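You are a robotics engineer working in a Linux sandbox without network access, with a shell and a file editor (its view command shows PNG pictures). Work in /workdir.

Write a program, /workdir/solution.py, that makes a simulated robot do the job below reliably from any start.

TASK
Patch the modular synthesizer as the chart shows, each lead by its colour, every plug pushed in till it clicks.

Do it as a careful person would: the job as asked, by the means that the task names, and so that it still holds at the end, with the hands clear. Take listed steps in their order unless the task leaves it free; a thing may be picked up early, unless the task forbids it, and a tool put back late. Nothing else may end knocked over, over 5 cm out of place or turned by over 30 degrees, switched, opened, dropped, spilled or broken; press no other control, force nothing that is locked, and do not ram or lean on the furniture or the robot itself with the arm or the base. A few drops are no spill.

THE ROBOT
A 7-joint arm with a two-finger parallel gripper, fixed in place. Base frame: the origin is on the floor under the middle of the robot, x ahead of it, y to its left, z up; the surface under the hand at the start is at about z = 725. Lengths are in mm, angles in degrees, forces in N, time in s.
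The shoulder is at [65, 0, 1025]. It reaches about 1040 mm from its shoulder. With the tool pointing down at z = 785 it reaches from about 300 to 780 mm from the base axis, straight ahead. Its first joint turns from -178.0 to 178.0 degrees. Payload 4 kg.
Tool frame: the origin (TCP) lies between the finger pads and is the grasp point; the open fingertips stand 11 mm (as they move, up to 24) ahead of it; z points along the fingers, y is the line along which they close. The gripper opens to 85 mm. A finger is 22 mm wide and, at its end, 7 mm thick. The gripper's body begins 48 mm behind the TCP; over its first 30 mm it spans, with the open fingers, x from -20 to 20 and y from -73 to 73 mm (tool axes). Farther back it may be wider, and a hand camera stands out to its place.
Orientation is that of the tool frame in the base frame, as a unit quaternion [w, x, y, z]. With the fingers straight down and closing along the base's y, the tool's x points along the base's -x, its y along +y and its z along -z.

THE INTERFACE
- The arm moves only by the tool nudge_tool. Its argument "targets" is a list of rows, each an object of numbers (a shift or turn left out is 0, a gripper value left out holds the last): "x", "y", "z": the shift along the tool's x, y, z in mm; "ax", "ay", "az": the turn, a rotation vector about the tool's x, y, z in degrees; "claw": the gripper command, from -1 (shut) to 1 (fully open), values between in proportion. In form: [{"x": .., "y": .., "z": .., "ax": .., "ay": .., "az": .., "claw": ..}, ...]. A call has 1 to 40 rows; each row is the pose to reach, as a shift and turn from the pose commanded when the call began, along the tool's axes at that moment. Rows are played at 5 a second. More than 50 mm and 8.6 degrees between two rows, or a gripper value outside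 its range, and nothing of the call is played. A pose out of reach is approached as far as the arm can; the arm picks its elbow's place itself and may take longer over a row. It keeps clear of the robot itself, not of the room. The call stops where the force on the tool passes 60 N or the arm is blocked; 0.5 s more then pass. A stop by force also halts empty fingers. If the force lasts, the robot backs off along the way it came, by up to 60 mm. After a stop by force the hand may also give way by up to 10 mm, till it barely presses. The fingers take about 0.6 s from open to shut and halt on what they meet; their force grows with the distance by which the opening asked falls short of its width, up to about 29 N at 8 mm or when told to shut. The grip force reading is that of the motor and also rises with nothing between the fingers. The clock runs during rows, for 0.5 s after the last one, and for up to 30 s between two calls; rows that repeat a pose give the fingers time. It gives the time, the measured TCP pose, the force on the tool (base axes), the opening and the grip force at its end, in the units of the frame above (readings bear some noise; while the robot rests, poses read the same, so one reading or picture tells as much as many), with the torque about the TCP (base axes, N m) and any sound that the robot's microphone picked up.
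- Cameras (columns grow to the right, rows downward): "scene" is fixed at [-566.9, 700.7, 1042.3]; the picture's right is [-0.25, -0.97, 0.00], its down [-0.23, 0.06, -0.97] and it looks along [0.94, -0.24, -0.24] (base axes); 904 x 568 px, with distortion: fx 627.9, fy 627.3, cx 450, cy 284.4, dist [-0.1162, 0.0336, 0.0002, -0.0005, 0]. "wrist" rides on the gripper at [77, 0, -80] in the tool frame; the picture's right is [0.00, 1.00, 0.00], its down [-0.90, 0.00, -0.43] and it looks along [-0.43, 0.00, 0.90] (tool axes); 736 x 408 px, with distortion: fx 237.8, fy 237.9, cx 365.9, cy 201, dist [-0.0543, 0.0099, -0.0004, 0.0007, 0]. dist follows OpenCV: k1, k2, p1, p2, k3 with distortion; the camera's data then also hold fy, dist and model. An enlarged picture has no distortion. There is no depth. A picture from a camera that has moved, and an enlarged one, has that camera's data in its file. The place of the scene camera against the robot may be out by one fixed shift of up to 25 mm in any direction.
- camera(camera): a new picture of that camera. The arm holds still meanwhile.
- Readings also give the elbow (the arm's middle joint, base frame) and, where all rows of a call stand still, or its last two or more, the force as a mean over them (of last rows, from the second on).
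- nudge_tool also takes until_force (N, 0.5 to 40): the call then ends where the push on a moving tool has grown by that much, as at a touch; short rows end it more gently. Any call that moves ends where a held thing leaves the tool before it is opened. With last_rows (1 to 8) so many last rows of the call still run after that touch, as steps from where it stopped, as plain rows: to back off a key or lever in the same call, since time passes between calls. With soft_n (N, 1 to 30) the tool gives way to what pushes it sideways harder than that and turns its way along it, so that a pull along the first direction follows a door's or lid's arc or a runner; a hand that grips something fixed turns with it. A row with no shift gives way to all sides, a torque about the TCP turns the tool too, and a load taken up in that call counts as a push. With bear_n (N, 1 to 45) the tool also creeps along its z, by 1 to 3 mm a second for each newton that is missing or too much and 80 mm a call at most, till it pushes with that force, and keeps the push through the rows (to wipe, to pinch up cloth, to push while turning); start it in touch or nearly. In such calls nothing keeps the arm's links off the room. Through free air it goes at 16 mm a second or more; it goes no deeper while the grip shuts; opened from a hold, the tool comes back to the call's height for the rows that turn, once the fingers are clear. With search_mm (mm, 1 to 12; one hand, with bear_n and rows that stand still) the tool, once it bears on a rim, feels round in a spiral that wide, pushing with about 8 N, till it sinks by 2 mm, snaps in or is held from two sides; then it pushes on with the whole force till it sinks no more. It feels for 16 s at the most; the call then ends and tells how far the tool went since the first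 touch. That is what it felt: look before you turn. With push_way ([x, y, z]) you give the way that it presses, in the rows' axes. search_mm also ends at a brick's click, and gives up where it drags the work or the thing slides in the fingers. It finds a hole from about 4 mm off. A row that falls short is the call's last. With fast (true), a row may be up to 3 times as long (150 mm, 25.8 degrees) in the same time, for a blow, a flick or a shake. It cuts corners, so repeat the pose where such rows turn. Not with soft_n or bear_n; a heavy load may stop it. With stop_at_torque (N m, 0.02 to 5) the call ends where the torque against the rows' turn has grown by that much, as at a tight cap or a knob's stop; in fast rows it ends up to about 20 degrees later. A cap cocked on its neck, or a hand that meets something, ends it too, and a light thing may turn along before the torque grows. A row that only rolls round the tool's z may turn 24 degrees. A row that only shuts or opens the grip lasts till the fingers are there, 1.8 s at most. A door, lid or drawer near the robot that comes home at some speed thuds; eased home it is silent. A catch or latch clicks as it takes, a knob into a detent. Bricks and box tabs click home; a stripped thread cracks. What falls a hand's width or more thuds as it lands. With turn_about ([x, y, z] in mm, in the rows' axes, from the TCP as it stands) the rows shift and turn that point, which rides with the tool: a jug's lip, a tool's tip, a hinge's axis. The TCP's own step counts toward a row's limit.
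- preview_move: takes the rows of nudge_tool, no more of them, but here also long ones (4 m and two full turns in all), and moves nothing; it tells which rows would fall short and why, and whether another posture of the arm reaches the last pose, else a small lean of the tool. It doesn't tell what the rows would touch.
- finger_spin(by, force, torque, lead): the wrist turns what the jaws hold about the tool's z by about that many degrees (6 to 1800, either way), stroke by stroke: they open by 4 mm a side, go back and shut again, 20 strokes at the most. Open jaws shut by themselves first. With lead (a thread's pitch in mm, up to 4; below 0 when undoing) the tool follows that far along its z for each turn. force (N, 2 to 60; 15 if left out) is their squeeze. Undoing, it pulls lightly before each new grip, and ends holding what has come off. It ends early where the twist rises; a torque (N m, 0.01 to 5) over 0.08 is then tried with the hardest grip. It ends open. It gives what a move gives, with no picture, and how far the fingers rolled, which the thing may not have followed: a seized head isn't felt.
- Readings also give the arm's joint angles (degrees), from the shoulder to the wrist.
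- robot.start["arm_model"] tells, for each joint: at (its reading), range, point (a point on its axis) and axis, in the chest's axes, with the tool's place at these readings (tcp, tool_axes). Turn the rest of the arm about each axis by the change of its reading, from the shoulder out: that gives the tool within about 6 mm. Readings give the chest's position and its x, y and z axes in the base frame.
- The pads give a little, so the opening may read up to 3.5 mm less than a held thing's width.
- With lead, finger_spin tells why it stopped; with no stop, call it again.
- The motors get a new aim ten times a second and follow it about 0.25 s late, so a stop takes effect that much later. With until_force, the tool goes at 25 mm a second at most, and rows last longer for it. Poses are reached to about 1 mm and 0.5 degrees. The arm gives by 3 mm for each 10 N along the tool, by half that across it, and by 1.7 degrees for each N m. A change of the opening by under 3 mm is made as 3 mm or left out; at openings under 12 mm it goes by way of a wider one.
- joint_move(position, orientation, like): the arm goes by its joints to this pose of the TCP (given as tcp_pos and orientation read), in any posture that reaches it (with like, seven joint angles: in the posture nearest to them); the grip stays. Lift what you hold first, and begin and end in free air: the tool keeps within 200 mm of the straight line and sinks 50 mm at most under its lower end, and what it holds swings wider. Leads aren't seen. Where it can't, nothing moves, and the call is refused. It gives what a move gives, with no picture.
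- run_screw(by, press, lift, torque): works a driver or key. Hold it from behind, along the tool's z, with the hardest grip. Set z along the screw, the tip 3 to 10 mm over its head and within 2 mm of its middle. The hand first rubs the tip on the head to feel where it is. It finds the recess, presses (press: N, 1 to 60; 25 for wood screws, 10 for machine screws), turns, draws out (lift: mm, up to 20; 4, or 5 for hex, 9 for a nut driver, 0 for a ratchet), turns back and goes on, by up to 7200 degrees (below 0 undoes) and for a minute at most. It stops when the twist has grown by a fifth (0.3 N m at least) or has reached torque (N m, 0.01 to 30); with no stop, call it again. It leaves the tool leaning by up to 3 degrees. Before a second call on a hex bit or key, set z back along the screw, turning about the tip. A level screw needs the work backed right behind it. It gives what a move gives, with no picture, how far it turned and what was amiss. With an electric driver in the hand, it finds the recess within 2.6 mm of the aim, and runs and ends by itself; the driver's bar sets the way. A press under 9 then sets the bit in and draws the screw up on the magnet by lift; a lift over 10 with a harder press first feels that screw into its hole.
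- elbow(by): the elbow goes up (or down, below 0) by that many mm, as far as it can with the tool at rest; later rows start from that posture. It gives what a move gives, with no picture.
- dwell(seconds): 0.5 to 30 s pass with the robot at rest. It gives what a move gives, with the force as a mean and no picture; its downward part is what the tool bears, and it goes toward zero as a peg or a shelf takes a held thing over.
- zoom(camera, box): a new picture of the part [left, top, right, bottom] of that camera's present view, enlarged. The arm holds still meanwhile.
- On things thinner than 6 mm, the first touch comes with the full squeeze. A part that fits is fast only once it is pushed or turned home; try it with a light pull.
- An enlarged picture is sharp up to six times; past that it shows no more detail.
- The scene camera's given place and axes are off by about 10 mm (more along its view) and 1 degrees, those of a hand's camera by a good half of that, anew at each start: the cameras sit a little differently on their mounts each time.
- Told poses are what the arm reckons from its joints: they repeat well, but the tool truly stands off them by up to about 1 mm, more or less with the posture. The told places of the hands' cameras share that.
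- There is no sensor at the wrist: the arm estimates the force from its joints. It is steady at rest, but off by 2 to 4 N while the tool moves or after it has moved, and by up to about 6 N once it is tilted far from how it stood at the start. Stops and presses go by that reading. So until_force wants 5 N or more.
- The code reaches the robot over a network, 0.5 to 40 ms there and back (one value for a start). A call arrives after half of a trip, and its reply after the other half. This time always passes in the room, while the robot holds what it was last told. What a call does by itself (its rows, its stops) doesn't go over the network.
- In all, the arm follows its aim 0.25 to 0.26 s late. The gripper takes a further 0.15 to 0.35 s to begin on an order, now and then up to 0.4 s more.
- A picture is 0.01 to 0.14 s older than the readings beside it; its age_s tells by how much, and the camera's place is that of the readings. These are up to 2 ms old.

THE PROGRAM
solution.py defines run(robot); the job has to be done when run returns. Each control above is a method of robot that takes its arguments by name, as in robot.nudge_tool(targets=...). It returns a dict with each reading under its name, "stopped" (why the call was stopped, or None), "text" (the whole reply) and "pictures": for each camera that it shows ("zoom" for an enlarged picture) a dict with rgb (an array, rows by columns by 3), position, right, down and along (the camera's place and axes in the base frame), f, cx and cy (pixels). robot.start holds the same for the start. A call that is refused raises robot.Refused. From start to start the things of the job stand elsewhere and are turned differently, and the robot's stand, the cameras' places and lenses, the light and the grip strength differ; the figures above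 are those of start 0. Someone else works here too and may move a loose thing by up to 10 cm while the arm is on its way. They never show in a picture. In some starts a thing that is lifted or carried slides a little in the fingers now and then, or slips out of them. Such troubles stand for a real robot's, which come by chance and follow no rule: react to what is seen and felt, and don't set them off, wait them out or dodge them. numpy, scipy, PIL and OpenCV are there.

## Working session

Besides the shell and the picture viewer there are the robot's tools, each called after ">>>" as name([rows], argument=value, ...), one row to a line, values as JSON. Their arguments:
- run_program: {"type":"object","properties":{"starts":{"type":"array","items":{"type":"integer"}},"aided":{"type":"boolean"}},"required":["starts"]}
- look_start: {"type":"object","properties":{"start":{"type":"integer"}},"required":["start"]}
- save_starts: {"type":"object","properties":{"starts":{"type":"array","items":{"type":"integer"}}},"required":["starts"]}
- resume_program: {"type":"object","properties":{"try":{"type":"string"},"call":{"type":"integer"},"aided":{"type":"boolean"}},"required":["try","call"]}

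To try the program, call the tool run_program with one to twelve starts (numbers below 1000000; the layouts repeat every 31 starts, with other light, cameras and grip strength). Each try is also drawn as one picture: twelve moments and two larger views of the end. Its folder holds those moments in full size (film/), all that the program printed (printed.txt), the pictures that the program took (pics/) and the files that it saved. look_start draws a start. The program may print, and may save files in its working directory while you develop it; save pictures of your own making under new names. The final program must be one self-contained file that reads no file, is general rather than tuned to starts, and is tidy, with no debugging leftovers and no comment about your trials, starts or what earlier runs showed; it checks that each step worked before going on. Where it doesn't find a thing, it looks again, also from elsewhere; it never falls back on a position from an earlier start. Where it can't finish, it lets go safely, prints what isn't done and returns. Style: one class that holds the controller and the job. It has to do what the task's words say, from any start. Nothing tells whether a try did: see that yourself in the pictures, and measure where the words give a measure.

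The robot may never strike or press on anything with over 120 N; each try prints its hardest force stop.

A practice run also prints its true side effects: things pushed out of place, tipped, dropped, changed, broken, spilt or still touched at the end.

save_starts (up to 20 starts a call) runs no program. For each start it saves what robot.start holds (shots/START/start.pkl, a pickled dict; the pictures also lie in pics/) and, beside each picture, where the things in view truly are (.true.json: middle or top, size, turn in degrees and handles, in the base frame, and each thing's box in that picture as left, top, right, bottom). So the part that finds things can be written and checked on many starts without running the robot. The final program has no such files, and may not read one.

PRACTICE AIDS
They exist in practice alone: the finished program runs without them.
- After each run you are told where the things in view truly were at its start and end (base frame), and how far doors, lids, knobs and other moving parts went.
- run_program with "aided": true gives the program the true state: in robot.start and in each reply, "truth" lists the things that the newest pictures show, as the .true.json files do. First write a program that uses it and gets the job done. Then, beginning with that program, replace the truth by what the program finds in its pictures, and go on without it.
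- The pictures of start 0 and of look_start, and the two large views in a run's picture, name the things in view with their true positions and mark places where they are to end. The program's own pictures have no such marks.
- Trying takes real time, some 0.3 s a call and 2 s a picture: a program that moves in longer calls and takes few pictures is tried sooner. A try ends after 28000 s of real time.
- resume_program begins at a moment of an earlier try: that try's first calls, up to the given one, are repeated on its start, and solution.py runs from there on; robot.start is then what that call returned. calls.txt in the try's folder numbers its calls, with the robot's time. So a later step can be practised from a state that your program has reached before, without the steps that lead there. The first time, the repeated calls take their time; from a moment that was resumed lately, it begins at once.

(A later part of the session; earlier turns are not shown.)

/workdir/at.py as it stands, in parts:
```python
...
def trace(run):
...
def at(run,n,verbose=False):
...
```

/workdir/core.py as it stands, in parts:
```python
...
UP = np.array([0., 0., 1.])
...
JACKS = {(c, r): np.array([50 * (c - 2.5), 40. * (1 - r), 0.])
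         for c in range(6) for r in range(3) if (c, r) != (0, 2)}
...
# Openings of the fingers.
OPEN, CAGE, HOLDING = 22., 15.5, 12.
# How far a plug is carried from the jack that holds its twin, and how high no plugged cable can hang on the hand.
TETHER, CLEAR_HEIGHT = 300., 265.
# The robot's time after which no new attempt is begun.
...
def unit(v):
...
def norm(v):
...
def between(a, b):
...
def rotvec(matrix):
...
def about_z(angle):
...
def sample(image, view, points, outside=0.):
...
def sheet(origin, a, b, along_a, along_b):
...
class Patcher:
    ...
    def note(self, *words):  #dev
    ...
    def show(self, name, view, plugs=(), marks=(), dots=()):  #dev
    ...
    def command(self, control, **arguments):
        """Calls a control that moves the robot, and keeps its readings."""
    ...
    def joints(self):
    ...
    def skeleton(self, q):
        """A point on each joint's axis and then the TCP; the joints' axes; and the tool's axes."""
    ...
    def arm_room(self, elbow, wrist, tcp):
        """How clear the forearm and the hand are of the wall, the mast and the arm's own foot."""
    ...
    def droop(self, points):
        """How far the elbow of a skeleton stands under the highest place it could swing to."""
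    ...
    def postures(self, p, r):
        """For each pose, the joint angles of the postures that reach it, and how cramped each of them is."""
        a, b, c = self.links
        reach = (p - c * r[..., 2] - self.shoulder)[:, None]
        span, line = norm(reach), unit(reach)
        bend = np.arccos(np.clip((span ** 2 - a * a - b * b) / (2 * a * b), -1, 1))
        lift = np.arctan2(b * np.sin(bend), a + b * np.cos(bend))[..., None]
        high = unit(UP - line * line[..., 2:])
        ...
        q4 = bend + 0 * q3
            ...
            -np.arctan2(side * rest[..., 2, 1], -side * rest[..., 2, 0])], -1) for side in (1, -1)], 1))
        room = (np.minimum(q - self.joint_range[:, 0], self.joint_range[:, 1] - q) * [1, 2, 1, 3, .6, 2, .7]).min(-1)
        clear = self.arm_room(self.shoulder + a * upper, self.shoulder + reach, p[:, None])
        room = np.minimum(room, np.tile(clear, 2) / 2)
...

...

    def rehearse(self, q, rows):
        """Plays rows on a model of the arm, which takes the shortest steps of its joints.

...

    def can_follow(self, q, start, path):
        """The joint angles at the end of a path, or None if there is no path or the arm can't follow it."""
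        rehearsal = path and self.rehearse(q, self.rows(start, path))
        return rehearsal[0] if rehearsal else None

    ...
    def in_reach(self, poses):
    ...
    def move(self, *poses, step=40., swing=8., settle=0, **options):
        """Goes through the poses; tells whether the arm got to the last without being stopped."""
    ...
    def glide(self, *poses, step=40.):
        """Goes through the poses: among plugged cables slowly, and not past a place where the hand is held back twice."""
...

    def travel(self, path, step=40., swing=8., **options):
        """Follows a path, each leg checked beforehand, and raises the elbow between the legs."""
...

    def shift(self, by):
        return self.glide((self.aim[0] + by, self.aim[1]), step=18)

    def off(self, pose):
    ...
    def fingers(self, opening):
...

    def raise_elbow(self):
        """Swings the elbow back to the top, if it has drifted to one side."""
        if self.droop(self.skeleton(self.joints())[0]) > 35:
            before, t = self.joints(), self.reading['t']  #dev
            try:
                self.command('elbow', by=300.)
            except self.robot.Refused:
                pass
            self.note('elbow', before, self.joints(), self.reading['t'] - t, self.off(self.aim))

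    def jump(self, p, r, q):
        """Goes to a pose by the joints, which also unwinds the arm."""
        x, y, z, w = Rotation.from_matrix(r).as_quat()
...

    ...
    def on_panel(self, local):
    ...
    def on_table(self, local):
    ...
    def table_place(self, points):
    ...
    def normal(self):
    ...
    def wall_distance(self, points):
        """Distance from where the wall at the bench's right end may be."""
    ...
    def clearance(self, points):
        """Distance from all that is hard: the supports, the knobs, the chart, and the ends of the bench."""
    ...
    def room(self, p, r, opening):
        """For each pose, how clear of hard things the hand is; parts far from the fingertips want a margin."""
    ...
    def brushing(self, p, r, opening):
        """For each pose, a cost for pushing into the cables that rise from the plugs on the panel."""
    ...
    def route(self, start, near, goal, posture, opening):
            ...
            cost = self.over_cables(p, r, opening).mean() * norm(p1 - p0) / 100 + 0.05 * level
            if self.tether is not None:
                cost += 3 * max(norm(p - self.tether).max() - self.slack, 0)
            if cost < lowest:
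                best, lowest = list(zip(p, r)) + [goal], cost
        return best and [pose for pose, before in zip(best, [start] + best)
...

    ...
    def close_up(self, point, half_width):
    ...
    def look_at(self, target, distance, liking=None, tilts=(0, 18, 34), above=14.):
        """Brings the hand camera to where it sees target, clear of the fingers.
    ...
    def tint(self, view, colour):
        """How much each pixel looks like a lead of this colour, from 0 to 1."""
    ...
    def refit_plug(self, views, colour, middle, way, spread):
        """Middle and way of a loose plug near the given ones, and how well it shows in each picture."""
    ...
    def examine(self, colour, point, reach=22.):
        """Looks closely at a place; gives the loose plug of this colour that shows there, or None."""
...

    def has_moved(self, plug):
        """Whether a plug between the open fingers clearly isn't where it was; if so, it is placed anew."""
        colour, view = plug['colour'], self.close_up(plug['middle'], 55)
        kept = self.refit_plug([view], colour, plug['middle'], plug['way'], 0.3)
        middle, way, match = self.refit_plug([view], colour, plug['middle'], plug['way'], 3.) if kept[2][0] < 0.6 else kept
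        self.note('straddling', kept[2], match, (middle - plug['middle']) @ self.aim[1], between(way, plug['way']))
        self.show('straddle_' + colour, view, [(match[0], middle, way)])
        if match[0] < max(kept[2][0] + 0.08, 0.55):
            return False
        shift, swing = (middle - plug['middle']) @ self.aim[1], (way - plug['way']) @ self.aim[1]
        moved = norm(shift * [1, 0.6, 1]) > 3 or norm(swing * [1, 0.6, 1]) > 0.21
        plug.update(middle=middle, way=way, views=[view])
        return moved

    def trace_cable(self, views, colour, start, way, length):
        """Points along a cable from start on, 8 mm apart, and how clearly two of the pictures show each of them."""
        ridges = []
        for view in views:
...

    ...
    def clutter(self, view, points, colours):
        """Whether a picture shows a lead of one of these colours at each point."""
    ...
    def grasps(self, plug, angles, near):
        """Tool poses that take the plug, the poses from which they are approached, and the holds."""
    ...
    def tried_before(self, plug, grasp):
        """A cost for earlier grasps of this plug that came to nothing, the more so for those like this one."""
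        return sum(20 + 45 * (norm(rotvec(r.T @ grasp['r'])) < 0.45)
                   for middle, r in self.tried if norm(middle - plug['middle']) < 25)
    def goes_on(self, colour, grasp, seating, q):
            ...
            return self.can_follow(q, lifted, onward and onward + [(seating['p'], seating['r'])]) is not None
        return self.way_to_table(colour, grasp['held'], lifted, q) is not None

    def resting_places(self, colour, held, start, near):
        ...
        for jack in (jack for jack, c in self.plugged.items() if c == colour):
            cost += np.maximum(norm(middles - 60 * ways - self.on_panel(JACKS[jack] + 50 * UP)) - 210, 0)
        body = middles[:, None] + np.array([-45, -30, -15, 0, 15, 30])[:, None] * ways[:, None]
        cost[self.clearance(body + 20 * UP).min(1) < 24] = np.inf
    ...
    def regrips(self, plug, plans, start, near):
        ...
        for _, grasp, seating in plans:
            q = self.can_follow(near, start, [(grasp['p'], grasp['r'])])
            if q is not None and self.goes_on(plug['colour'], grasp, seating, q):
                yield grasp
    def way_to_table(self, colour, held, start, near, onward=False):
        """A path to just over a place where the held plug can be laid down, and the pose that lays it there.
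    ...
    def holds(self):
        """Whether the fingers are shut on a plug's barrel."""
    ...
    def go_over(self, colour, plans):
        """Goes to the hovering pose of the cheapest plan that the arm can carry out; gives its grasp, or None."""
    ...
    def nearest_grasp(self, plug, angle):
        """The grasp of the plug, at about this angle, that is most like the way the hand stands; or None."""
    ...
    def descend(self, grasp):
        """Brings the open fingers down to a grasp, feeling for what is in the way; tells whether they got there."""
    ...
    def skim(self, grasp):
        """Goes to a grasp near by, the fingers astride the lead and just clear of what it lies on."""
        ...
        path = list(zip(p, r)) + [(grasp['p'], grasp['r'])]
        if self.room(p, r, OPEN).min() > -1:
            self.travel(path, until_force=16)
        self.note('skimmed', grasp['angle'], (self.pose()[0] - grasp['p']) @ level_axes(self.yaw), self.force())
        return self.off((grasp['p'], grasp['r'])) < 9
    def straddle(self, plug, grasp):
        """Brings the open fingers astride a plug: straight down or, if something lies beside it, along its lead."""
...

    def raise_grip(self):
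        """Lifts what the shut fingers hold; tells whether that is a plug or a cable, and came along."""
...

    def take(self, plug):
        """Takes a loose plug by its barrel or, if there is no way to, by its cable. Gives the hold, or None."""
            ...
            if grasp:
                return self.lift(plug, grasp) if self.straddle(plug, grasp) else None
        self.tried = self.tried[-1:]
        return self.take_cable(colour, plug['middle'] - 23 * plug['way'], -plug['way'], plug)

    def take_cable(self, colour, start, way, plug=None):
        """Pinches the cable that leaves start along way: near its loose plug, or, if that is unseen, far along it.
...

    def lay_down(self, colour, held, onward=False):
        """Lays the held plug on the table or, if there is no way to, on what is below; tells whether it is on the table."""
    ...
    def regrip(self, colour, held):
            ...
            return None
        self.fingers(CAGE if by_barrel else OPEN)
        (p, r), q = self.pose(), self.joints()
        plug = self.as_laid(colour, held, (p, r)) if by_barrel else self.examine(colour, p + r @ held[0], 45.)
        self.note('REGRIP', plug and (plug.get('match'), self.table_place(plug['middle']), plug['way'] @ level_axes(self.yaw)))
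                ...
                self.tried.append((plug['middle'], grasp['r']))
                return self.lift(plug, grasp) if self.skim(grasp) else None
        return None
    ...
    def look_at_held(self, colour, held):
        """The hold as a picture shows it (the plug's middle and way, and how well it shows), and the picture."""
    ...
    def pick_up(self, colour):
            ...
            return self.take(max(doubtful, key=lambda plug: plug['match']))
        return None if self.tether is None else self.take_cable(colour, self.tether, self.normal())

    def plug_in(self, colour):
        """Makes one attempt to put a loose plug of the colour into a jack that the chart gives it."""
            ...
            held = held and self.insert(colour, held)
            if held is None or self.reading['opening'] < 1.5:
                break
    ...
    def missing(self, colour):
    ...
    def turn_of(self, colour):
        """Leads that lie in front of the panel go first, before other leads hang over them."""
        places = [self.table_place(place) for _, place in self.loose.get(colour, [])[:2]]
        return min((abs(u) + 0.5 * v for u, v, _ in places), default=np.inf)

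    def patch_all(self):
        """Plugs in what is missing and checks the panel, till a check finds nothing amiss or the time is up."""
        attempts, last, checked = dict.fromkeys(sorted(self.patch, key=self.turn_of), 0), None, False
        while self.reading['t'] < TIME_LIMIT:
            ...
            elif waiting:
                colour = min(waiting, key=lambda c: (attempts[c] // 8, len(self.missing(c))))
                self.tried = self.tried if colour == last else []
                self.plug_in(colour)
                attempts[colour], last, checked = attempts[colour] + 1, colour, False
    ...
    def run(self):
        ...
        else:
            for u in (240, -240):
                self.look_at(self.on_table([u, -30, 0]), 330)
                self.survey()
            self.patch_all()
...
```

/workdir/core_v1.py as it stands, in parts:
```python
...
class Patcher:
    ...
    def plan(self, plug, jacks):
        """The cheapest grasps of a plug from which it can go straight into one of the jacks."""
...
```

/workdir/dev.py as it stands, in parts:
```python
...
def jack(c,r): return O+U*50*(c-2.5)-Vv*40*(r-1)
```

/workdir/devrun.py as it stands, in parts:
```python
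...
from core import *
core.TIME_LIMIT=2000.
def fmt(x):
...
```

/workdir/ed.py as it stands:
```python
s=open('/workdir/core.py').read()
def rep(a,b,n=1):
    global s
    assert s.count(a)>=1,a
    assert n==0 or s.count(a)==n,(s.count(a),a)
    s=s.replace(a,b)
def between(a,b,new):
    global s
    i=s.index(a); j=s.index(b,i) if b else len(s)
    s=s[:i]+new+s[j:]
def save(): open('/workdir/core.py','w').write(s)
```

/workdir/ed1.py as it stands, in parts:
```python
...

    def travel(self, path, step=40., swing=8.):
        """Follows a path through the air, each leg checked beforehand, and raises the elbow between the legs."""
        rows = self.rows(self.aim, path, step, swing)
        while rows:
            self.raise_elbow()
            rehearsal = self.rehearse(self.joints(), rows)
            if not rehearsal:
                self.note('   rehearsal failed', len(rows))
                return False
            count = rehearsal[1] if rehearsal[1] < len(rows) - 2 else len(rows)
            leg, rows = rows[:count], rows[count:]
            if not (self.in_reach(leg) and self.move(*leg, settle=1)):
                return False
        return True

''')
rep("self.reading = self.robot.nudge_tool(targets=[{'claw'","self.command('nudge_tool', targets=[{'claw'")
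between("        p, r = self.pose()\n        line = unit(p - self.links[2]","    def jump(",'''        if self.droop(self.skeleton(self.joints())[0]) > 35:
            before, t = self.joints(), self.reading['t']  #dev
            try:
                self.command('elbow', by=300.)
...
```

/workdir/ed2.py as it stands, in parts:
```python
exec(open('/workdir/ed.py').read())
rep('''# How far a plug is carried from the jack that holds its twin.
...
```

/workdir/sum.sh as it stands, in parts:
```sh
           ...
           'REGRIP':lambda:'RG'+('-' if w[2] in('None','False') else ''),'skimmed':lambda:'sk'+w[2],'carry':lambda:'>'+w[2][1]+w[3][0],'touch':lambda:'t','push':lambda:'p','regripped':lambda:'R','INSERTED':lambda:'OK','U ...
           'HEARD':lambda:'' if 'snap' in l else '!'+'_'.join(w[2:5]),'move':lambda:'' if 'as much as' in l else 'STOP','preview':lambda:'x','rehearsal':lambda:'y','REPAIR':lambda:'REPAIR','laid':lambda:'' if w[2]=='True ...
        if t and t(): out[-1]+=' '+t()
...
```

View /workdir/m.jpg

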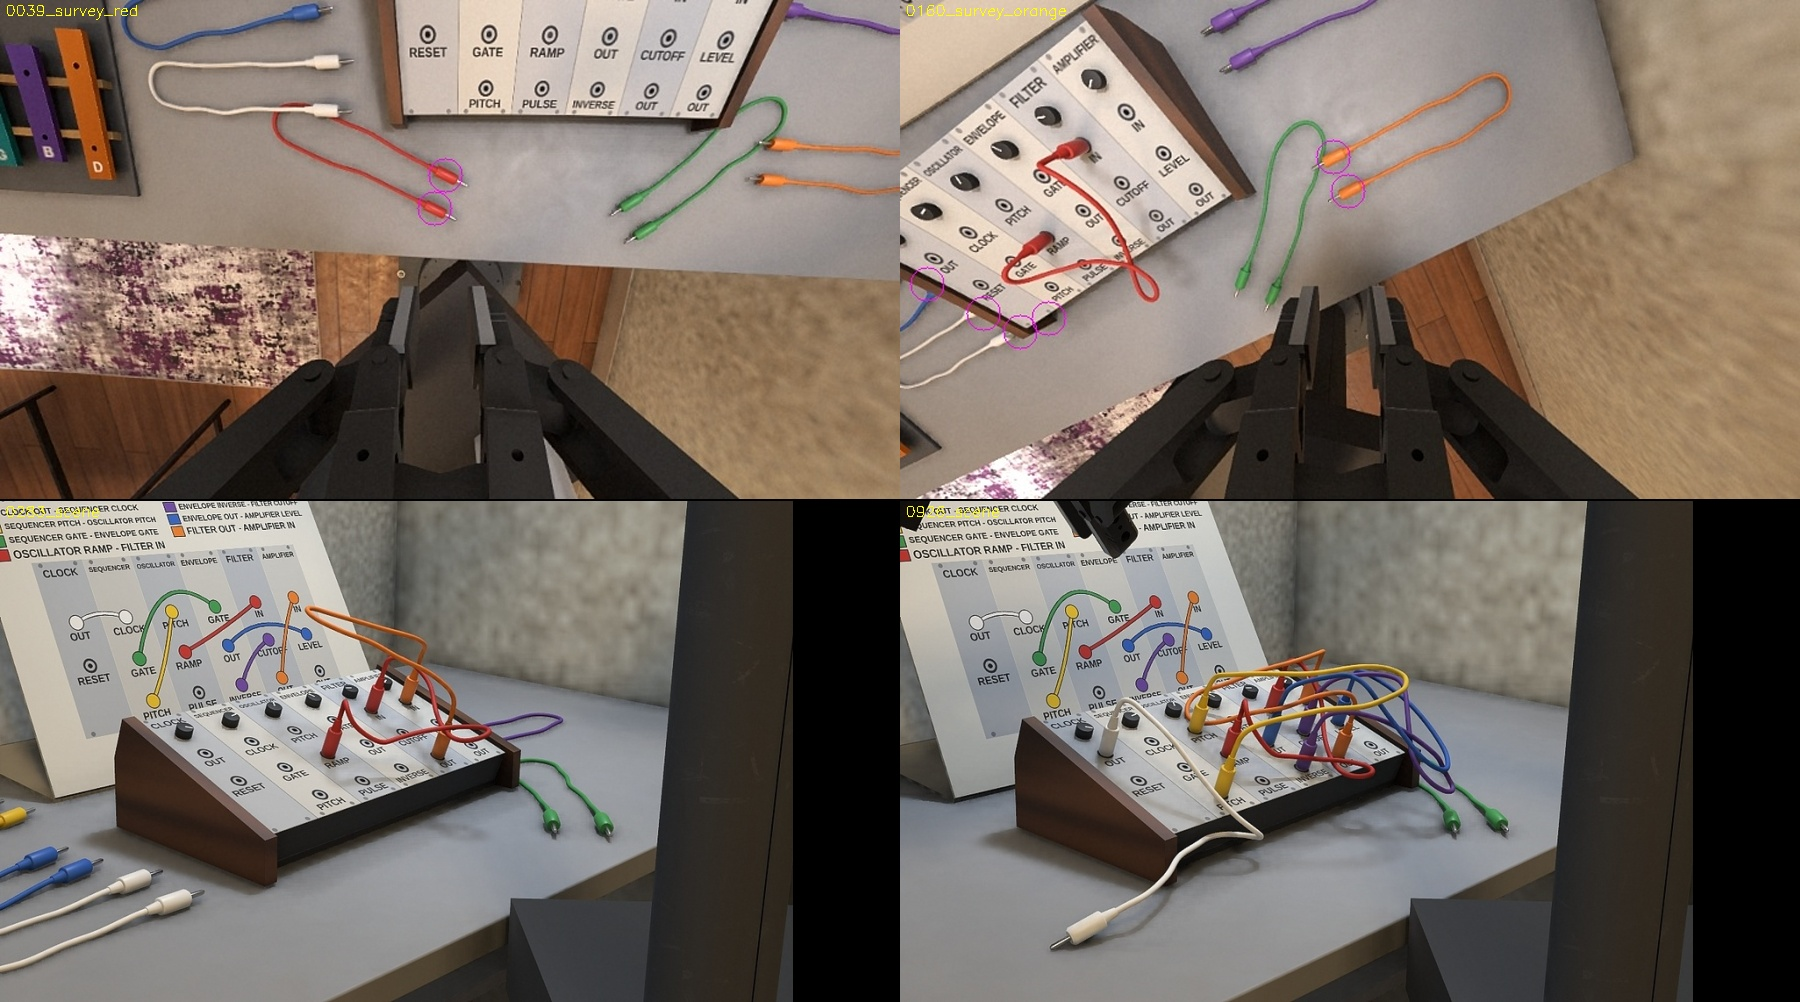

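```bash
cd /workdir; cp core.py core_v5.py; cat > e1.py <<'E'
exec(open('/workdir/ed.py').read())
between("    def rehearse(self, q, rows):","    def can_follow(",'''    def joint_room(self, q):
        return np.minimum(q - self.joint_range[:, 0], self.joint_range[:, 1] - q)

    def step_toward(self, q, pose):
        """The shortest step of the joints toward a pose, the step that swings the elbow up, and the way still to go."""
        points, axes, tool = self.skeleton(q)
        jacobian = np.vstack([np.cross(axes, points[7] - points[:7]).T, 300 * axes.T])
        error = np.r_[pose[0] - points[7], 300 * rotvec(pose[1] @ tool.T)]
        step = np.degrees(jacobian.T @ np.linalg.solve(jacobian @ jacobian.T + 25 * np.eye(6), error))
        free = np.linalg.svd(jacobian)[2][-1]
        swing = 7 * free * np.sign(free[1] * np.cross(axes[1], points[3] - points[0])[2])
        return step * min(1, 17 / (np.abs(step).max() + 1e-9)), swing, norm(error)

    def raised(self, q, sag):
        """The joint angles with the elbow swung up, if it hangs by more than sag, and how far it rises.

        It goes only as far as keeps the joints well off their limits.
        """
        points, _, tool = self.skeleton(q)
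        higher, least = q, np.minimum(self.joint_room(q) - 2, [30, 10, 30, 3, 30, 12, 35])
        for _ in range(30 * (self.droop(points) > sag)):
            onward = higher + sum(self.step_toward(higher, (points[7], tool))[:2])
            if self.droop(self.skeleton(higher)[0]) < 14 or np.any(self.joint_room(onward) < least):
                break
            higher = onward
        rise = self.skeleton(higher)[0][3, 2] - points[3, 2]
        return (higher, rise) if rise > 15 else (q, 0)

    def rehearse(self, q, rows, raising=True):
        """Plays rows on a model of the arm, which takes the shortest steps of its joints.

        Gives the last joint angles and the number of rows before the elbow wants raising; None if the arm can't follow.
        """
        pauses, lowest = [0], min(-25, q[1] - 1)
        least, margins = min(self.arm_room(*self.skeleton(q)[0][3::2]) - 5, 0), np.minimum(self.joint_room(q) - 1, 2)
        for k, pose in enumerate(rows):
            if raising and (k == 0 or pauses[-1] + 4 <= k < len(rows) - 2):
                q, rise = self.raised(q, 50 if k else 35)
                pauses += [k] * bool(k and rise)
            for _ in range(5):
                step, _, error = self.step_toward(q, pose)
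                if error < 3:
                    break
                q = q + step
            if (error > 8 or q[1] < lowest or np.any(self.joint_room(q) < margins)
                    or self.arm_room(*self.skeleton(q)[0][3::2]) < least):
                return None
        return q, (pauses + [len(rows)])[1]

''')
rep('''    def can_follow(self, q, start, path):
        """The joint angles at the end of a path, or None if there is no path or the arm can't follow it."""
        rehearsal = path and self.rehearse(q, self.rows(start, path))
''','''    def can_follow(self, q, start, path, raising=True):
        """The joint angles at the end of a path, or None if there is no path or the arm can't follow it."""
        rehearsal = path and self.rehearse(q, self.rows(start, path), raising)
''')
between("    def travel(self, path, step=40., swing=8., **options):","    def shift(self, by):",'''    def travel(self, path, step=40., swing=8.):
        """Follows a path, each leg checked beforehand, and raises the elbow between the legs.

        The legs are the shorter the nearer the elbow is to the wall, as the arm may swing it otherwise than its model.
        """
        rows = self.rows(self.aim, path, step, swing)
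        while rows:
            self.raise_elbow()
            rehearsal = self.snags < 3 and (self.rehearse(self.joints(), rows) or self.rehearse(self.joints(), rows, False))
            if not rehearsal:
                self.note('   rehearsal failed', len(rows), self.snags, self.joints())
                return False
            count = min(rehearsal[1], max(2, int(self.wall_distance(np.array(self.reading['elbow'])) / 35) - 1))
            leg, rows = rows[:count], rows[count:]
            if not (self.in_reach(leg) and self.glide(*leg)):
                return False
        self.aim = self.pose()
        return True

''')
between("    def raise_elbow(self):","    def jump(",'''    def raise_elbow(self):
        """Swings the elbow back up, if it has drifted to one side."""
        rise = self.raised(self.joints(), 35)[1]
        if rise:
            before, t, model = self.joints(), self.reading['t'], self.raised(self.joints(), 35)[0]  #dev
            try:
                self.command('elbow', by=float(rise))
            except self.robot.Refused:
                pass
            self.note('elbow', rise, before, model, self.joints(), self.reading['t'] - t, self.off(self.aim))

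''')
rep('''        room = (np.minimum(q - self.joint_range[:, 0], self.joint_range[:, 1] - q) * [1, 2, 1, 3, .6, 2, .7]).min(-1)
''','''        room = (self.joint_room(q) * [1, 2, 1, 3, .6, 2, .7]).min(-1)
''')
save()
E
python e1.py; cat > t27.py <<'E'
from at import *
import time
# model of the elbow's rise against the real one; elbow speed per row
sp=[];k_=0
for run in sorted(glob.glob('runs/019_*')):
    run=run[5:]; c=at(run,60); prev=None
    for n,k,kw,o in trace(run):
        if 'joint angles' not in o: continue
        if prev is not None:
            if k=='elbow' and k_<25:
                q=np.array(prev['joint angles']); t=time.time(); h,rise=c.raised(q,35); k_+=1
                print(fmt(q),fmt(h),'%.0f'%rise,fmt(np.array(o['joint angles'])),'%.0f'%(o['elbow'][2]-prev['elbow'][2]),'%.0fms'%(1e3*(time.time()-t)))
            if k=='nudge_tool' and 'until_force' not in kw and len(kw['targets'])>3:
                sp.append(((c.wall_distance(np.array(prev['elbow']))-c.wall_distance(np.array(o['elbow'])))/len(kw['targets']),len(kw['targets']),c.wall_distance(np.array(prev['elbow']))))
        prev=o
sp=np.array(sp); print(np.percentile(sp[:,0],[50,90,99,100]),np.percentile(sp[:,1],[10,50,90]),np.percentile(sp[:,2],[10,50,90]),len(sp)/12)
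E
python t27.py
```

```text
[53 64 -36 127 25 -44 36] [67 58 -17 127 35 -54 16] 39 [69 57 -14 128 36 -55 13] 44 7ms
[45 47 -51 116 66 13 -20] [58 39 -28 116 -42 7 83] 39 [61 38 -24 116 -56 10 96] 45 19ms
[39 47 -44 122 22 16 58] [51 41 -27 122 -26 17 104] 29 [68 37 -3 123 -57 28 133] 46 12ms
[75 77 -42 56 22 110 153] [75 77 -42 56 22 110 153] 0 [84 72 -16 57 5 107 167] 38 1ms
[127 66 51 60 -12 110 -19] [118 60 26 60 3 108 -34] 42 [114 60 18 59 8 109 -38] 46 5ms
[134 65 48 65 0 98 -124] [125 59 23 65 16 100 -138] 40 [121 59 16 64 20 101 -141] 42 3ms
[56 52 -48 89 30 77 91] [68 45 -25 89 14 71 106] 37 [74 43 -14 90 7 70 112] 47 3ms
[64 62 43 89 -14 62 -113] [54 56 23 89 6 61 -129] 38 [48 56 14 88 14 62 -136] 43 3ms
[106 43 -44 117 -106 -79 4] [119 37 -25 117 -111 -66 9] 27 [106 43 -44 117 -106 -79 4] 1 4ms
[101 68 -34 90 -99 -94 20] [109 64 -20 90 -107 -84 22] 24 [115 62 -10 91 -112 -77 25] 35 3ms
[8 53 -79 103 -141 -58 108] [9 51 -76 103 -145 -56 112] 15 [18 36 -50 104 -172 -49 137] 86 2ms
[16 50 -57 100 -154 -48 126] [16 50 -57 100 -154 -48 126] 0 [24 43 -41 101 -172 -44 142] 37 1ms
[27 60 -60 41 -152 -93 140] [27 60 -60 41 -152 -93 140] 0 [32 55 -38 41 -171 -91 148] 30 1ms
[50 48 -55 126 -39 -24 0] [68 37 -27 126 11 -19 -57] 51 [82 33 -7 127 38 -24 -89] 66 7ms
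[152 72 38 112 29 38 -149] [152 72 38 112 29 38 -149] 0 [137 66 17 112 52 52 -171] 45 1ms
[16 32 -97 125 48 58 -60] [17 15 -80 125 28 44 -37] 51 [16 12 -79 125 23 43 -31] 53 6ms
[105 63 -33 112 80 90 -172] [114 59 -19 112 75 79 -170] 26 [120 57 -10 113 71 72 -167] 36 4ms
[130 83 46 42 4 96 -119] [125 79 27 43 21 97 -127] 27 [120 79 12 42 33 100 -132] 34 4ms
[72 44 -53 96 65 67 104] [85 37 -29 96 51 55 112] 35 [90 34 -20 97 45 51 117] 43 4ms
[44 48 -52 76 -150 -80 133] [44 48 -52 76 -150 -80 133] 0 [55 41 -27 77 -167 -75 146] 36 1ms
[94 58 42 131 18 17 -125] [94 58 42 131 18 17 -125] 0 [75 51 15 130 60 32 -168] 46 3ms
[74 36 67 107 -24 40 -70] [60 26 42 107 3 37 -96] 38 [54 25 33 107 10 38 -102] 42 6ms
[72 67 44 77 -10 65 -114] [62 61 23 77 11 65 -129] 38 [56 61 10 76 22 67 -137] 45 6ms
[-54 67 -36 77 -4 77 131] [-48 63 -23 77 -15 78 140] 22 [-39 61 -5 78 -28 82 150] 37 4ms
[2 43 57 102 -60 78 -95] [-11 34 33 102 -49 65 -104] 38 [-21 33 18 101 -42 60 -110] 45 5ms
[-0.04523635  9.34234093 20.05253826 42.29613365] [ 5.  7. 21.] [312.7514087  468.67320179 627.96761478] 148.83333333333334
```

```bash
cd /workdir; cat > e2.py <<'E'
exec(open('/workdir/ed.py').read())
rep("self.droop(self.skeleton(higher)[0]) < 14 or","self.droop(self.skeleton(higher)[0]) < 8 or")
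rep("OPEN, CAGE, HOLDING = 22., 15.5, 12.","OPEN, CAGE, HOLDING = 22., 12.8, 12.")
rep('''# How far a plug is carried from the jack that holds its twin, and how high no plugged cable can hang on the hand.
TETHER, CLEAR_HEIGHT = 300., 265.''','''# A cable's length, how far a plug is carried from its plugged twin, and how high no plugged cable hangs on the hand.
CABLE, TETHER, CLEAR_HEIGHT = 400., 300., 265.''')
# has_moved: only within the fingers' plane
between("    def has_moved(self, plug):","    def trace_cable(",'''    def has_moved(self, plug):
        """Places a plug between the open fingers anew; tells whether it is farther off than their shutting makes good."""
        colour, view = plug['colour'], self.close_up(plug['middle'], 55)
        kept = self.refit_plug([view], colour, plug['middle'], plug['way'], 0.3)
        middle, way, match = self.refit_plug([view], colour, plug['middle'], plug['way'], 3.) if kept[2][0] < 0.6 else kept
        self.note('straddling', kept[2], match, (middle - plug['middle']) @ self.aim[1], between(way, plug['way']))
        self.show('straddle_' + colour, view, [(match[0], middle, way)])
        if match[0] < max(kept[2][0] + 0.08, 0.55):
            return False
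        p, y = self.aim[0], self.aim[1][:, 1]
        if abs((middle - p) @ y) < 9 and abs(way @ y) < 0.6:
            middle, way = middle - y * ((middle - p) @ y), unit(way - y * (way @ y))
        moved = norm(middle - plug['middle']) > 3.5 or between(way, plug['way']) > 12
        plug.update(middle=middle, way=way, views=[view])
        return moved

''')
# lay-down places
rep('''            cost += np.maximum(norm(middles - 60 * ways - self.on_panel(JACKS[jack] + 50 * UP)) - 210, 0)
''','''            twin = self.on_panel(JACKS[jack] + 50 * UP)
            cost += np.maximum(norm(middles - 60 * ways - twin) - 210, 0) + np.maximum(norm((middles - twin)[:, :2]) - 205, 0)
            cost += 3 * np.maximum(norm(middles - norm(held[0]) * ways - twin) - self.slack, 0)
''')
rep('''            q = self.can_follow(near, start, [(grasp['p'], grasp['r'])])
''','''            q = self.can_follow(near, start, [(grasp['p'], grasp['r'])], False)
''')
rep('''        if self.room(p, r, OPEN).min() > -1:
            self.travel(path, until_force=16)
''','''        if self.room(p, r, OPEN).min() > -1 and self.in_reach(path):
            self.move(*path, settle=1, until_force=16)
''')
rep("return sum(20 + 45 * (norm(rotvec","return sum(28 + 40 * (norm(rotvec")
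between("    def raise_grip(self):","    def take(self, plug):",'''    def pinches_cable(self, colour):
        """Whether the shut fingers hold a cable, and not that of another lead."""
        if not 1 < self.reading['opening'] < 13.5:
            return False
        p, r = self.pose()
        view = self.close_up(p + 10 * r[:, 2], 50)
        slit = sheet(p + 12 * r[:, 0], r[:, 1], r[:, 2], np.arange(-1., 1.1), np.arange(-10., 26))
        shares = {c: sample(self.tint(view, c), view, slit).mean() for c in self.patch if c != 'white'}
        self.note('slit', shares)
        self.show('slit_' + colour, view, dots=slit[::5, 1])
        return max(shares.values()) < shares.get(colour, 0) + 0.15

    def raise_grip(self):
        """Lifts what the shut fingers hold; tells whether it came along."""
        lifted = self.shift(50 * UP)
        self.trail = []
        return lifted

    def seek_behind(self, plug):
        """Opens the fingers, backs them along the lead and looks for a plug that has slid away. Gives it, or None."""
        self.fingers(OPEN)
        p, r = self.aim
        back = 10 * UP - 35 * unit(plug['way'] * [1, 1, 0])
        self.shift(back if self.room((p + back)[None], r[None], OPEN)[0] > 0 else 20 * UP)
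        found = self.examine(plug['colour'], plug['middle'] - 12 * plug['way'], 45.)
        self.note('SOUGHT', found and (found['match'], found['flat'], (found['middle'] - plug['middle']) @ r, between(found['way'], plug['way'])))
        return found

    def follow(self, plug, angle):
        """Brings the fingers to a plug that has moved; tells whether they got there."""
        grasp = self.nearest_grasp(plug, angle)
        return grasp is not None and self.skim(grasp)

    def lift(self, plug, angle):
        """Shuts the fingers that stand astride a plug, at about this angle, and lifts it. Gives the hold, or None."""
        for tries in (1, 2, 3):
            if self.has_moved(plug):
                self.follow(plug, angle)
            p, r = self.pose()
            opening = self.fingers(0)
            self.note('shut', opening, self.reading['finger_force'])
            held = r.T @ (plug['middle'] - p) * [1, 0, 1], unit(r.T @ plug['way'] * [1, 0, 1]), 0.
            if self.holds():
                return self.look_at_held(plug['colour'], held)[0] if self.raise_grip() else None
            if opening > HOLDING:
                self.tried += [(plug['middle'], r)] * 2
                return None
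            if self.table_place(plug['middle'])[2] > 20 and self.pinches_cable(plug['colour']):
                return held if self.raise_grip() else None
            plug = tries < 3 and self.seek_behind(plug)
            if not (plug and self.follow(plug, angle)):
                break
        return None

''')
rep("return self.lift(plug, grasp) if self.straddle(plug, grasp) else None","return self.lift(plug, grasp['angle']) if self.straddle(plug, grasp) else None")
rep("return self.lift(plug, grasp) if self.skim(grasp) else None","return self.lift(plug, grasp['angle']) if self.skim(grasp) else None")
between("        self.tried = self.tried[-1:]\n","    def lay_down(",'''        return self.take_by_cable(plug)

    def view_cable(self, colour, start, way, length, middle, half_width):
        """Points along the cable that leaves start along way, as pictures of middle show it; their clearness; the pictures."""
        views = []

        def unlike_before(towards, r):
            return (sum(3 * np.maximum(30 - between(towards, view['eye'] - middle), 0) for view in views)
                    + 40 * np.maximum(-r[..., 0] @ way, 0))

        for _ in range(3):
            if self.look_at(middle, 270, unlike_before, above=20.):
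                views.append(self.close_up(middle, half_width))
        points, clear = self.trace_cable(views, colour, start, way, length) if len(views) > 1 else ([], [])
        self.note('CABLE', clear, len(points) and self.table_place(points[::3]))
        [self.show('cable_%d' % i, v, dots=points) for i, v in enumerate(views)]  #dev
        return points, clear, views

    def pinches(self, colour, traced, k, towards):
        """(cost, grasp) for pinching a traced cable at its point k, deep between the pads. Its loose end lies towards 1 or -1."""
        points, clear, views = traced
        if clear[k - 1:k + 2].mean() < 0.25 or clear[:k + 1].mean() < 0.2:
            return []
        along = towards * unit(points[k + 1] - points[k - 1])
        piece = dict(middle=points[k] + 3 * along, way=along)
        beside = sheet(points[k], along, unit(np.cross(along, UP)), np.arange(-11., 12), np.arange(-16., 17))
        crowded = min(self.clutter(view, beside, set(self.patch) - {colour}).mean() for view in views)
        plans = []
        for grasp in self.grasps(piece, (65, 90, 115, -90), self.joints())[:3]:
            p, r = grasp['p'] + np.arange(2., 15, 2)[:, None] * grasp['r'][:, 2], grasp['r']
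            depth = 2 * np.cumprod(self.room(p, np.tile(r, (len(p), 1, 1)), OPEN) > 1).sum()
            grasp.update(p=grasp['p'] + depth * r[:, 2], length=8 * k)
            plans.append((grasp['cost'] + 300 * crowded + 30 * (grasp['angle'] < 0) + 25 * np.sum(clear[:k] < 0.15)
                          + self.tried_before(piece, grasp), grasp))
        return plans

    def pinch(self, colour, plans):
        """Shuts the fingers on a cable as the cheapest plan has it; gives the grasp, or None."""
        grasp = self.go_over(colour, [(*plan, None) for plan in sorted(plans, key=lambda plan: plan[0])[:10]])
        if grasp is None:
            return None
        self.tried.append((grasp['p'] + 12 * grasp['r'][:, 2], grasp['r']))
        if not self.descend(grasp) and self.off((grasp['p'], grasp['r'])) > 10:
            return None
        self.fingers(0)
        self.note('pinched', self.reading['opening'], grasp['length'])
        return grasp if self.pinches_cable(colour) else None

    def take_by_cable(self, plug):
        """Pinches the cable near a loose plug. Gives a hold for where the plug then is, or None."""
        colour, start, plans = plug['colour'], plug['middle'] - 23 * plug['way'], []
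        traced = self.view_cable(colour, start, -plug['way'], 150, start - 40 * plug['way'], 240)
        for k in range(1, len(traced[0]) - 1, 2):
            for cost, grasp in self.pinches(colour, traced, k, -1):
                chord = grasp['r'].T @ (plug['middle'] - traced[0][k]) * [1, 0, 1]
                grasp['held'] = grasp['r'].T @ (plug['middle'] - grasp['p']), unit(chord), 0.
                plans.append((cost + 4 * k, grasp))
        grasp = self.pinch(colour, plans)
        if grasp is None:
            return None
        self.slack = min(self.slack, TETHER - grasp['length'])
        return grasp['held'] if self.raise_grip() else None

    def haul(self, colour):
        """Brings an unseen plug out: pinches its cable far from the plugged end, and swings it round that end."""
        middle = self.on_table([self.table_place(self.tether)[0], -70, 50])
        traced = self.view_cable(colour, self.tether, self.normal(), CABLE - 60, middle, 400)
        grasp = self.pinch(colour, [(cost - 3 * k, dict(grasp, held=None)) for k in range(14, len(traced[0]) - 1, 2)
                                    for cost, grasp in self.pinches(colour, traced, k, 1)])
        for _, path, end in sorted(self.swings(grasp['length']), key=lambda swing: swing[0]) if grasp else ():
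            if self.can_follow(self.joints(), self.aim, path) is not None:
                self.note('HAUL', _, self.table_place(self.aim[0]), self.table_place(path[-1][0]), self.table_place(end))
                self.travel(path, 25, 7)
                self.loose[colour] = [(1., end)]
                self.show('scene', None)
                break

    def swings(self, length):
        """Yields (cost, path, where the loose plug will trail to) for a cable that is pinched this far from its jack."""
        (p0, r0), t = self.aim, np.linspace(0, 1, 9)[1:, None]
        out, tail = p0 - self.tether, 0.8 * (CABLE - length) + 20
        rise = np.minimum(3 * np.minimum(t, 1.05 - t), 1)
        for angle, last in ((a, h) for a in np.radians([-130, -100, -70, -45, 45, 70, 100, 130]) for h in (-35, 10, 50)):
            height = np.where(t < 0.5, out[2], last) * (1 - rise) + rise * max(0.45 * length, out[2])
            reach = np.sqrt(np.maximum(np.minimum(0.82 * length, 240) ** 2 - height ** 2, 900))
            reach = np.minimum(reach, norm(out[:2]) + 120 * t)
            p = self.tether + reach * (about_z(angle * t[:, 0]) @ unit(out * [1, 1, 0])) + height * UP
            r = about_z(0.6 * angle * t[:, 0]) @ r0
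            end = (p0 + tail * unit(out * [1, 1, 0])) * [1, 1, 0]
            for point in p * [1, 1, 0]:
                end = point + unit(end - point) * min(norm(end - point), tail)
            end += UP * self.on_table([0, 0, 6])[2]
            if self.room(p, r, OPEN).min() > 3:
                yield (3 * max(-130 - self.table_place(end)[1], 0) + 2 * max(36 - self.clearance(end + 30 * UP), 0)
                       + 15 * abs(angle) + 0.5 * last + 0.2 * self.brushing(p, r, OPEN).max()), list(zip(p, r)), end

''')
rep('''        return self.way_to_table(colour, grasp['held'], lifted, q) is not None
''','''        return not grasp['held'] or self.way_to_table(colour, grasp['held'], lifted, q) is not None
''')
rep('''        self.fingers(CAGE if by_barrel else OPEN)
''','''        self.fingers(CAGE if by_barrel else OPEN)
        self.slack = self.slack if by_barrel else TETHER
''')
rep('''        return None if self.tether is None else self.take_cable(colour, self.tether, self.normal())
''','''        if self.tether is not None:
            self.haul(colour)
        return None
''')
rep("if held is None or self.reading['opening'] < 1.5:","if held is None or self.reading['opening'] < 1:")
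rep('''        places = [self.table_place(place) for _, place in self.loose.get(colour, [])[:2]]
        return min((abs(u) + 0.5 * v for u, v, _ in places), default=np.inf)
''','''        places = [(*self.table_place(place), like) for like, place in self.loose.get(colour, [])[:2]]
        return min((abs(u) + 0.5 * v + 500 * max(0.5 - like, 0) for u, v, _, like in places), default=np.inf)
''')
rep("dict.fromkeys(sorted(self.patch, key=self.turn_of), 0), None, False","dict.fromkeys(self.patch, 0), None, False")
rep('''                colour = min(waiting, key=lambda c: (attempts[c] // 8, len(self.missing(c))))
                self.tried = self.tried if colour == last else []
''','''                colour = min(waiting, key=lambda c: (attempts[c] // 8, len(self.missing(c)), c != last, self.turn_of(c)))
                self.tried = self.tried[-7:] if colour == last else []
''')
rep('''            for u in (240, -240):
                self.look_at(self.on_table([u, -30, 0]), 330)
''','''            for u, v in ((240, -30), (0, -130), (-240, -30)):
                self.look_at(self.on_table([u, v, 0]), 330)
''')
save()
E
python e2.py && python build.py /tmp/x.py | tail -5; grep -n "take_cable\|raise_grip" core.py
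```

```text
unused in way_to_table {'cost'}
unused in go_over {'cost'}
unused in go_over_jack {'cost'}
undefined attrs set() unused set()
lines 2065 long 35
1612:    def raise_grip(self):
1643:                return self.look_at_held(plug['colour'], held)[0] if self.raise_grip() else None
1648:                return held if self.raise_grip() else None
1729:        return grasp['held'] if self.raise_grip() else None
```

```bash
cd /workdir; cat >> exp.py <<'E'
def attempts(c,colours,limit):
    t=c.reading['t']
    for colour in colours:
        while c.missing(colour) and c.reading['t']<t+limit:
            c.plug_in(colour)
E
echo '{"start":31,"call":86,"state":"/workdir/runs/019_start31/d/state87.pkl","first":"/workdir/runs/019_start31/start.pkl","stopped":true,"f":"attempts","args":[["green","red"],420]}' > resume.json; sed -n '84,90p' runs/019_start31/calls.txt | cut -c1-100; sed -i "s/'STOP','preview'/'STOP','SOUGHT':lambda:'seek'+('-' if w[2] in('None','False') else ''),'HAUL':lambda:'HAUL','preview'/" sum.sh
```

```text
84 111.1 s nudge_tool
85 111.1 s preview_move
86 117.9 s nudge_tool
87 118.0 s zoom
88 118.1 s preview_move
89 120.4 s nudge_tool
90 120.4 s camera
```

>>> resume_program(try="019_start31", call=86)

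```text
start 31: the program ran to its end; ended at 536 s after 268 calls; force stops 0; side effects: none; picture: runs/021_start31/film.png
truly, at the start (base frame, mm): patch lead middle [-40.0, 581.0, 728.0]; patch plug middle [54.0, 517.0, 731.0], turned 174.0 degrees; patch plug middle [70.0, 552.0, 731.0], turned -129.0 degrees; patch lead middle [136.0, 780.0, 728.0]; patch plug middle [180.0, 676.0, 731.0], turned 51.0 degrees; patch plug middle [212.0, 696.0, 731.0], turned 85.0 degrees; patch lead middle [288.0, 158.0, 728.0]; patch plug middle [221.0, 249.0, 731.0], turned 176.0 degrees; patch plug middle [255.0, 266.0, 731.0], turned -177.0 degrees; patch lead middle [-111.0, 497.0, 724.0]; patch plug middle [-5.0, 458.0, 731.0], turned -100.0 degrees; patch plug middle [1.0, 495.0, 731.0], turned -100.0 degrees; patch lead middle [527.0, 227.0, 728.0]; patch plug middle [462.0, 320.0, 731.0], turned 58.0 degrees; patch plug middle [496.0, 336.0, 731.0], turned 50.0 degrees; patch lead middle [54.0, 694.0, 728.0]
truly, at the end (base frame, mm): patch lead middle [-41.0, 590.0, 728.0]; patch plug middle [47.0, 524.0, 731.0], turned -120.0 degrees; patch plug middle [68.0, 552.0, 731.0], turned -132.0 degrees; patch lead middle [136.0, 780.0, 728.0]; patch plug middle [180.0, 676.0, 731.0], turned 51.0 degrees; patch plug middle [212.0, 696.0, 731.0], turned 85.0 degrees; patch lead middle [239.0, 377.0, 809.0]; patch plug middle [302.0, 416.0, 804.0], turned -18.0 degrees; patch plug middle [202.0, 456.0, 790.0], turned -2.0 degrees; patch lead middle [265.0, 330.0, 815.0]; patch plug middle [339.0, 383.0, 804.0], turned 15.0 degrees; patch plug middle [239.0, 422.0, 790.0], turned 158.0 degrees; patch lead middle [527.0, 227.0, 728.0]; patch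 plug middle [496.0, 336.0, 731.0], turned 50.0 degrees; patch lead middle [54.0, 694.0, 728.0]; patch plug middle [106.0, 594.0, 731.0], turned 58.0 degrees
t 536 real 600 cpu 41 calls 354
```

```bash
cd /workdir; ./sum.sh 021_start31; grep -E 'HAUL|slit|pinched|SOUGHT|straddling|held |elbow|rehearsal|REGRIP' runs/021_start31/log.txt | cut -c1-190; d=runs/021_start31/d; python mont.py m.jpg 4 460 $(ls $d/*.jpg | grep -E 'scene|slit|straddle' | head -16)
```

```text
## 021_start31
86 gre2 t118: s0*9 CAB P65 pin2 HAUL y*3
152 gre2 t208: s1 P90 sh12 RG sk30 sh12 >30 t p*3 OK
207 red1 t309: s2 P30 sh12 >40 t p*3 OK
247 red2 t380: s1 P75 sh12 RG sk35*2 sh6 seek
291 red2 t456: s1 c P40 sh12 >21 t p*3 OK
138 pinched 2.30 240
139 slit {'green': np.float32(0.630244), 'yellow': np.float32(0.0), 'red': np.float32(0.0), 'blue': np.float32(0.0), 'purple': np.float32(0.0), 'orange': np.float32(0.0)}
139 HAUL 8.68 [-111.0 -204.5 27.5] [-258.8 57.1 75.3] [-221.2 -86.0 6.0]
148    rehearsal failed 5 0 [85 70 -20 29 24 96 33]
148    rehearsal failed 5 0 [85 70 -20 29 24 96 33]
148    rehearsal failed 5 0 [85 70 -20 29 24 96 33]
165 straddling [0.69] [0.69] [-0.01 -0.23 -0.06] 0.38
168 held 0.65 tip [27.3 -0.0 19.2] angle 90.18 0.14 was [27.0 0.0 19.1] 89.97
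180 REGRIP (None [-159.6 -99.8 6.0] [0.98 0.22 0.00])
184 straddling [0.40] [0.74] [2.7 -1.7 1.9] 10.95
187 held 0.76 tip [10.4 0.1 49.9] angle 30.29 -0.14 was [11.1 0.0 48.0] 33.56
197 held 0.70 tip [10.4 0.5 49.9] angle 30.30 0.06 was [10.4 0.1 49.9] 30.29
223 straddling [0.89] [0.89] [-0.48 0.23 0.35] 0.40
226 held 0.72 tip [7.7 -0.2 46.1] angle 29.96 -0.55 was [7.9 -0.0 46.3] 30.08
237 held 0.68 tip [7.8 0.1 46.3] angle 29.99 -0.34 was [7.7 -0.2 46.1] 29.96
260 straddling [0.81] [0.81] [0.32 -0.08 -0.63] 2.56
263 held 0.65 tip [23.4 -0.4 32.6] angle 74.90 -0.68 was [23.4 -0.0 32.6] 74.86
273 REGRIP (None [160.4 -124.8 6.0] [-0.98 -0.21 0.00])
277 straddling [0.25] [0.73] [4.1 -5.1 7.4] 24.25
283 SOUGHT (0.76 False [-4.7 -22.6 -6.3] 36.66)
317 elbow 32.83 [3 48 -46 87 10 95 114] [17 41 -21 87 -1 93 130] [15 41 -24 88 -0 94 128] 1.50 2.01
326 straddling [0.88] [0.88] [-0.18 0.14 0.27] 0.56
329 held 0.69 tip [12.5 0.3 46.5] angle 40.20 0.19 was [12.3 0.0 46.4] 40.07
343 held 0.71 tip [12.5 0.2 46.6] angle 40.13 -0.12 was [12.5 0.3 46.5] 40.20
```

View /workdir/m.jpg

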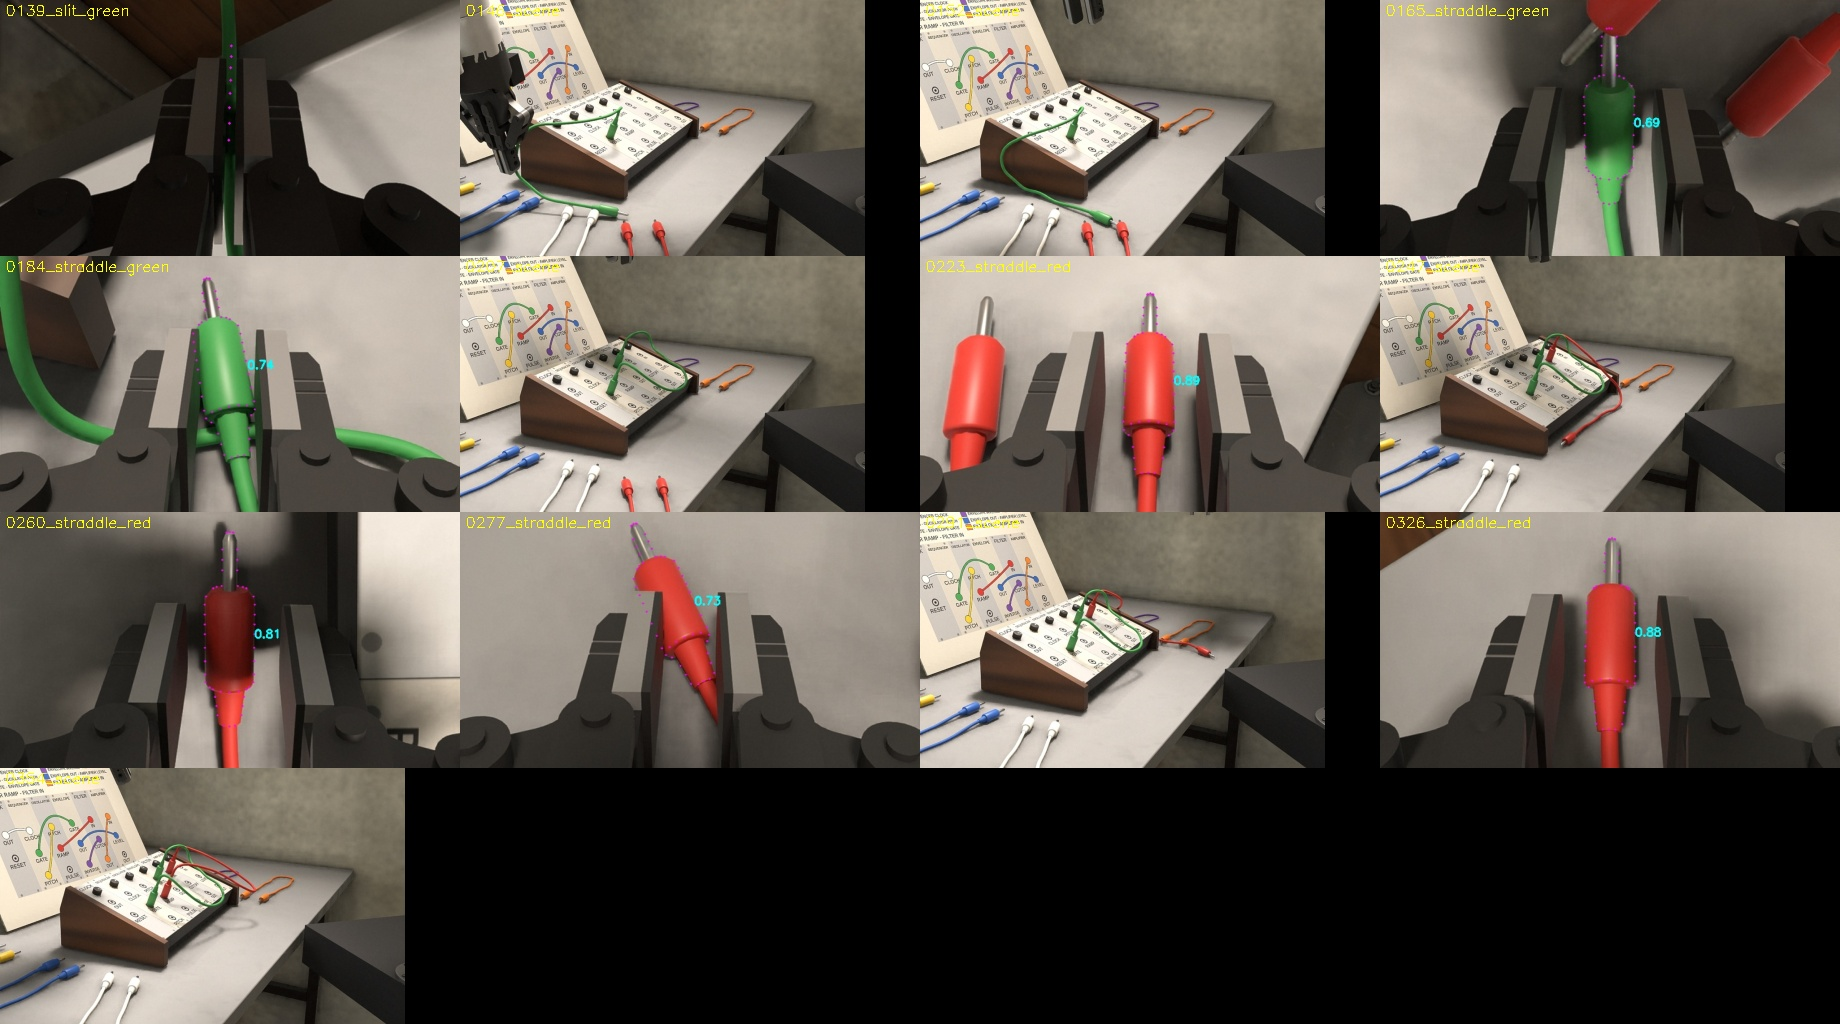

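```bash
cd /workdir; sed -i 's/core.TIME_LIMIT=2000./core.TIME_LIMIT=2400./' devrun.py; cat solution.py
```

```text
import sys
sys.path.insert(0,'/workdir')
from devrun import run
```

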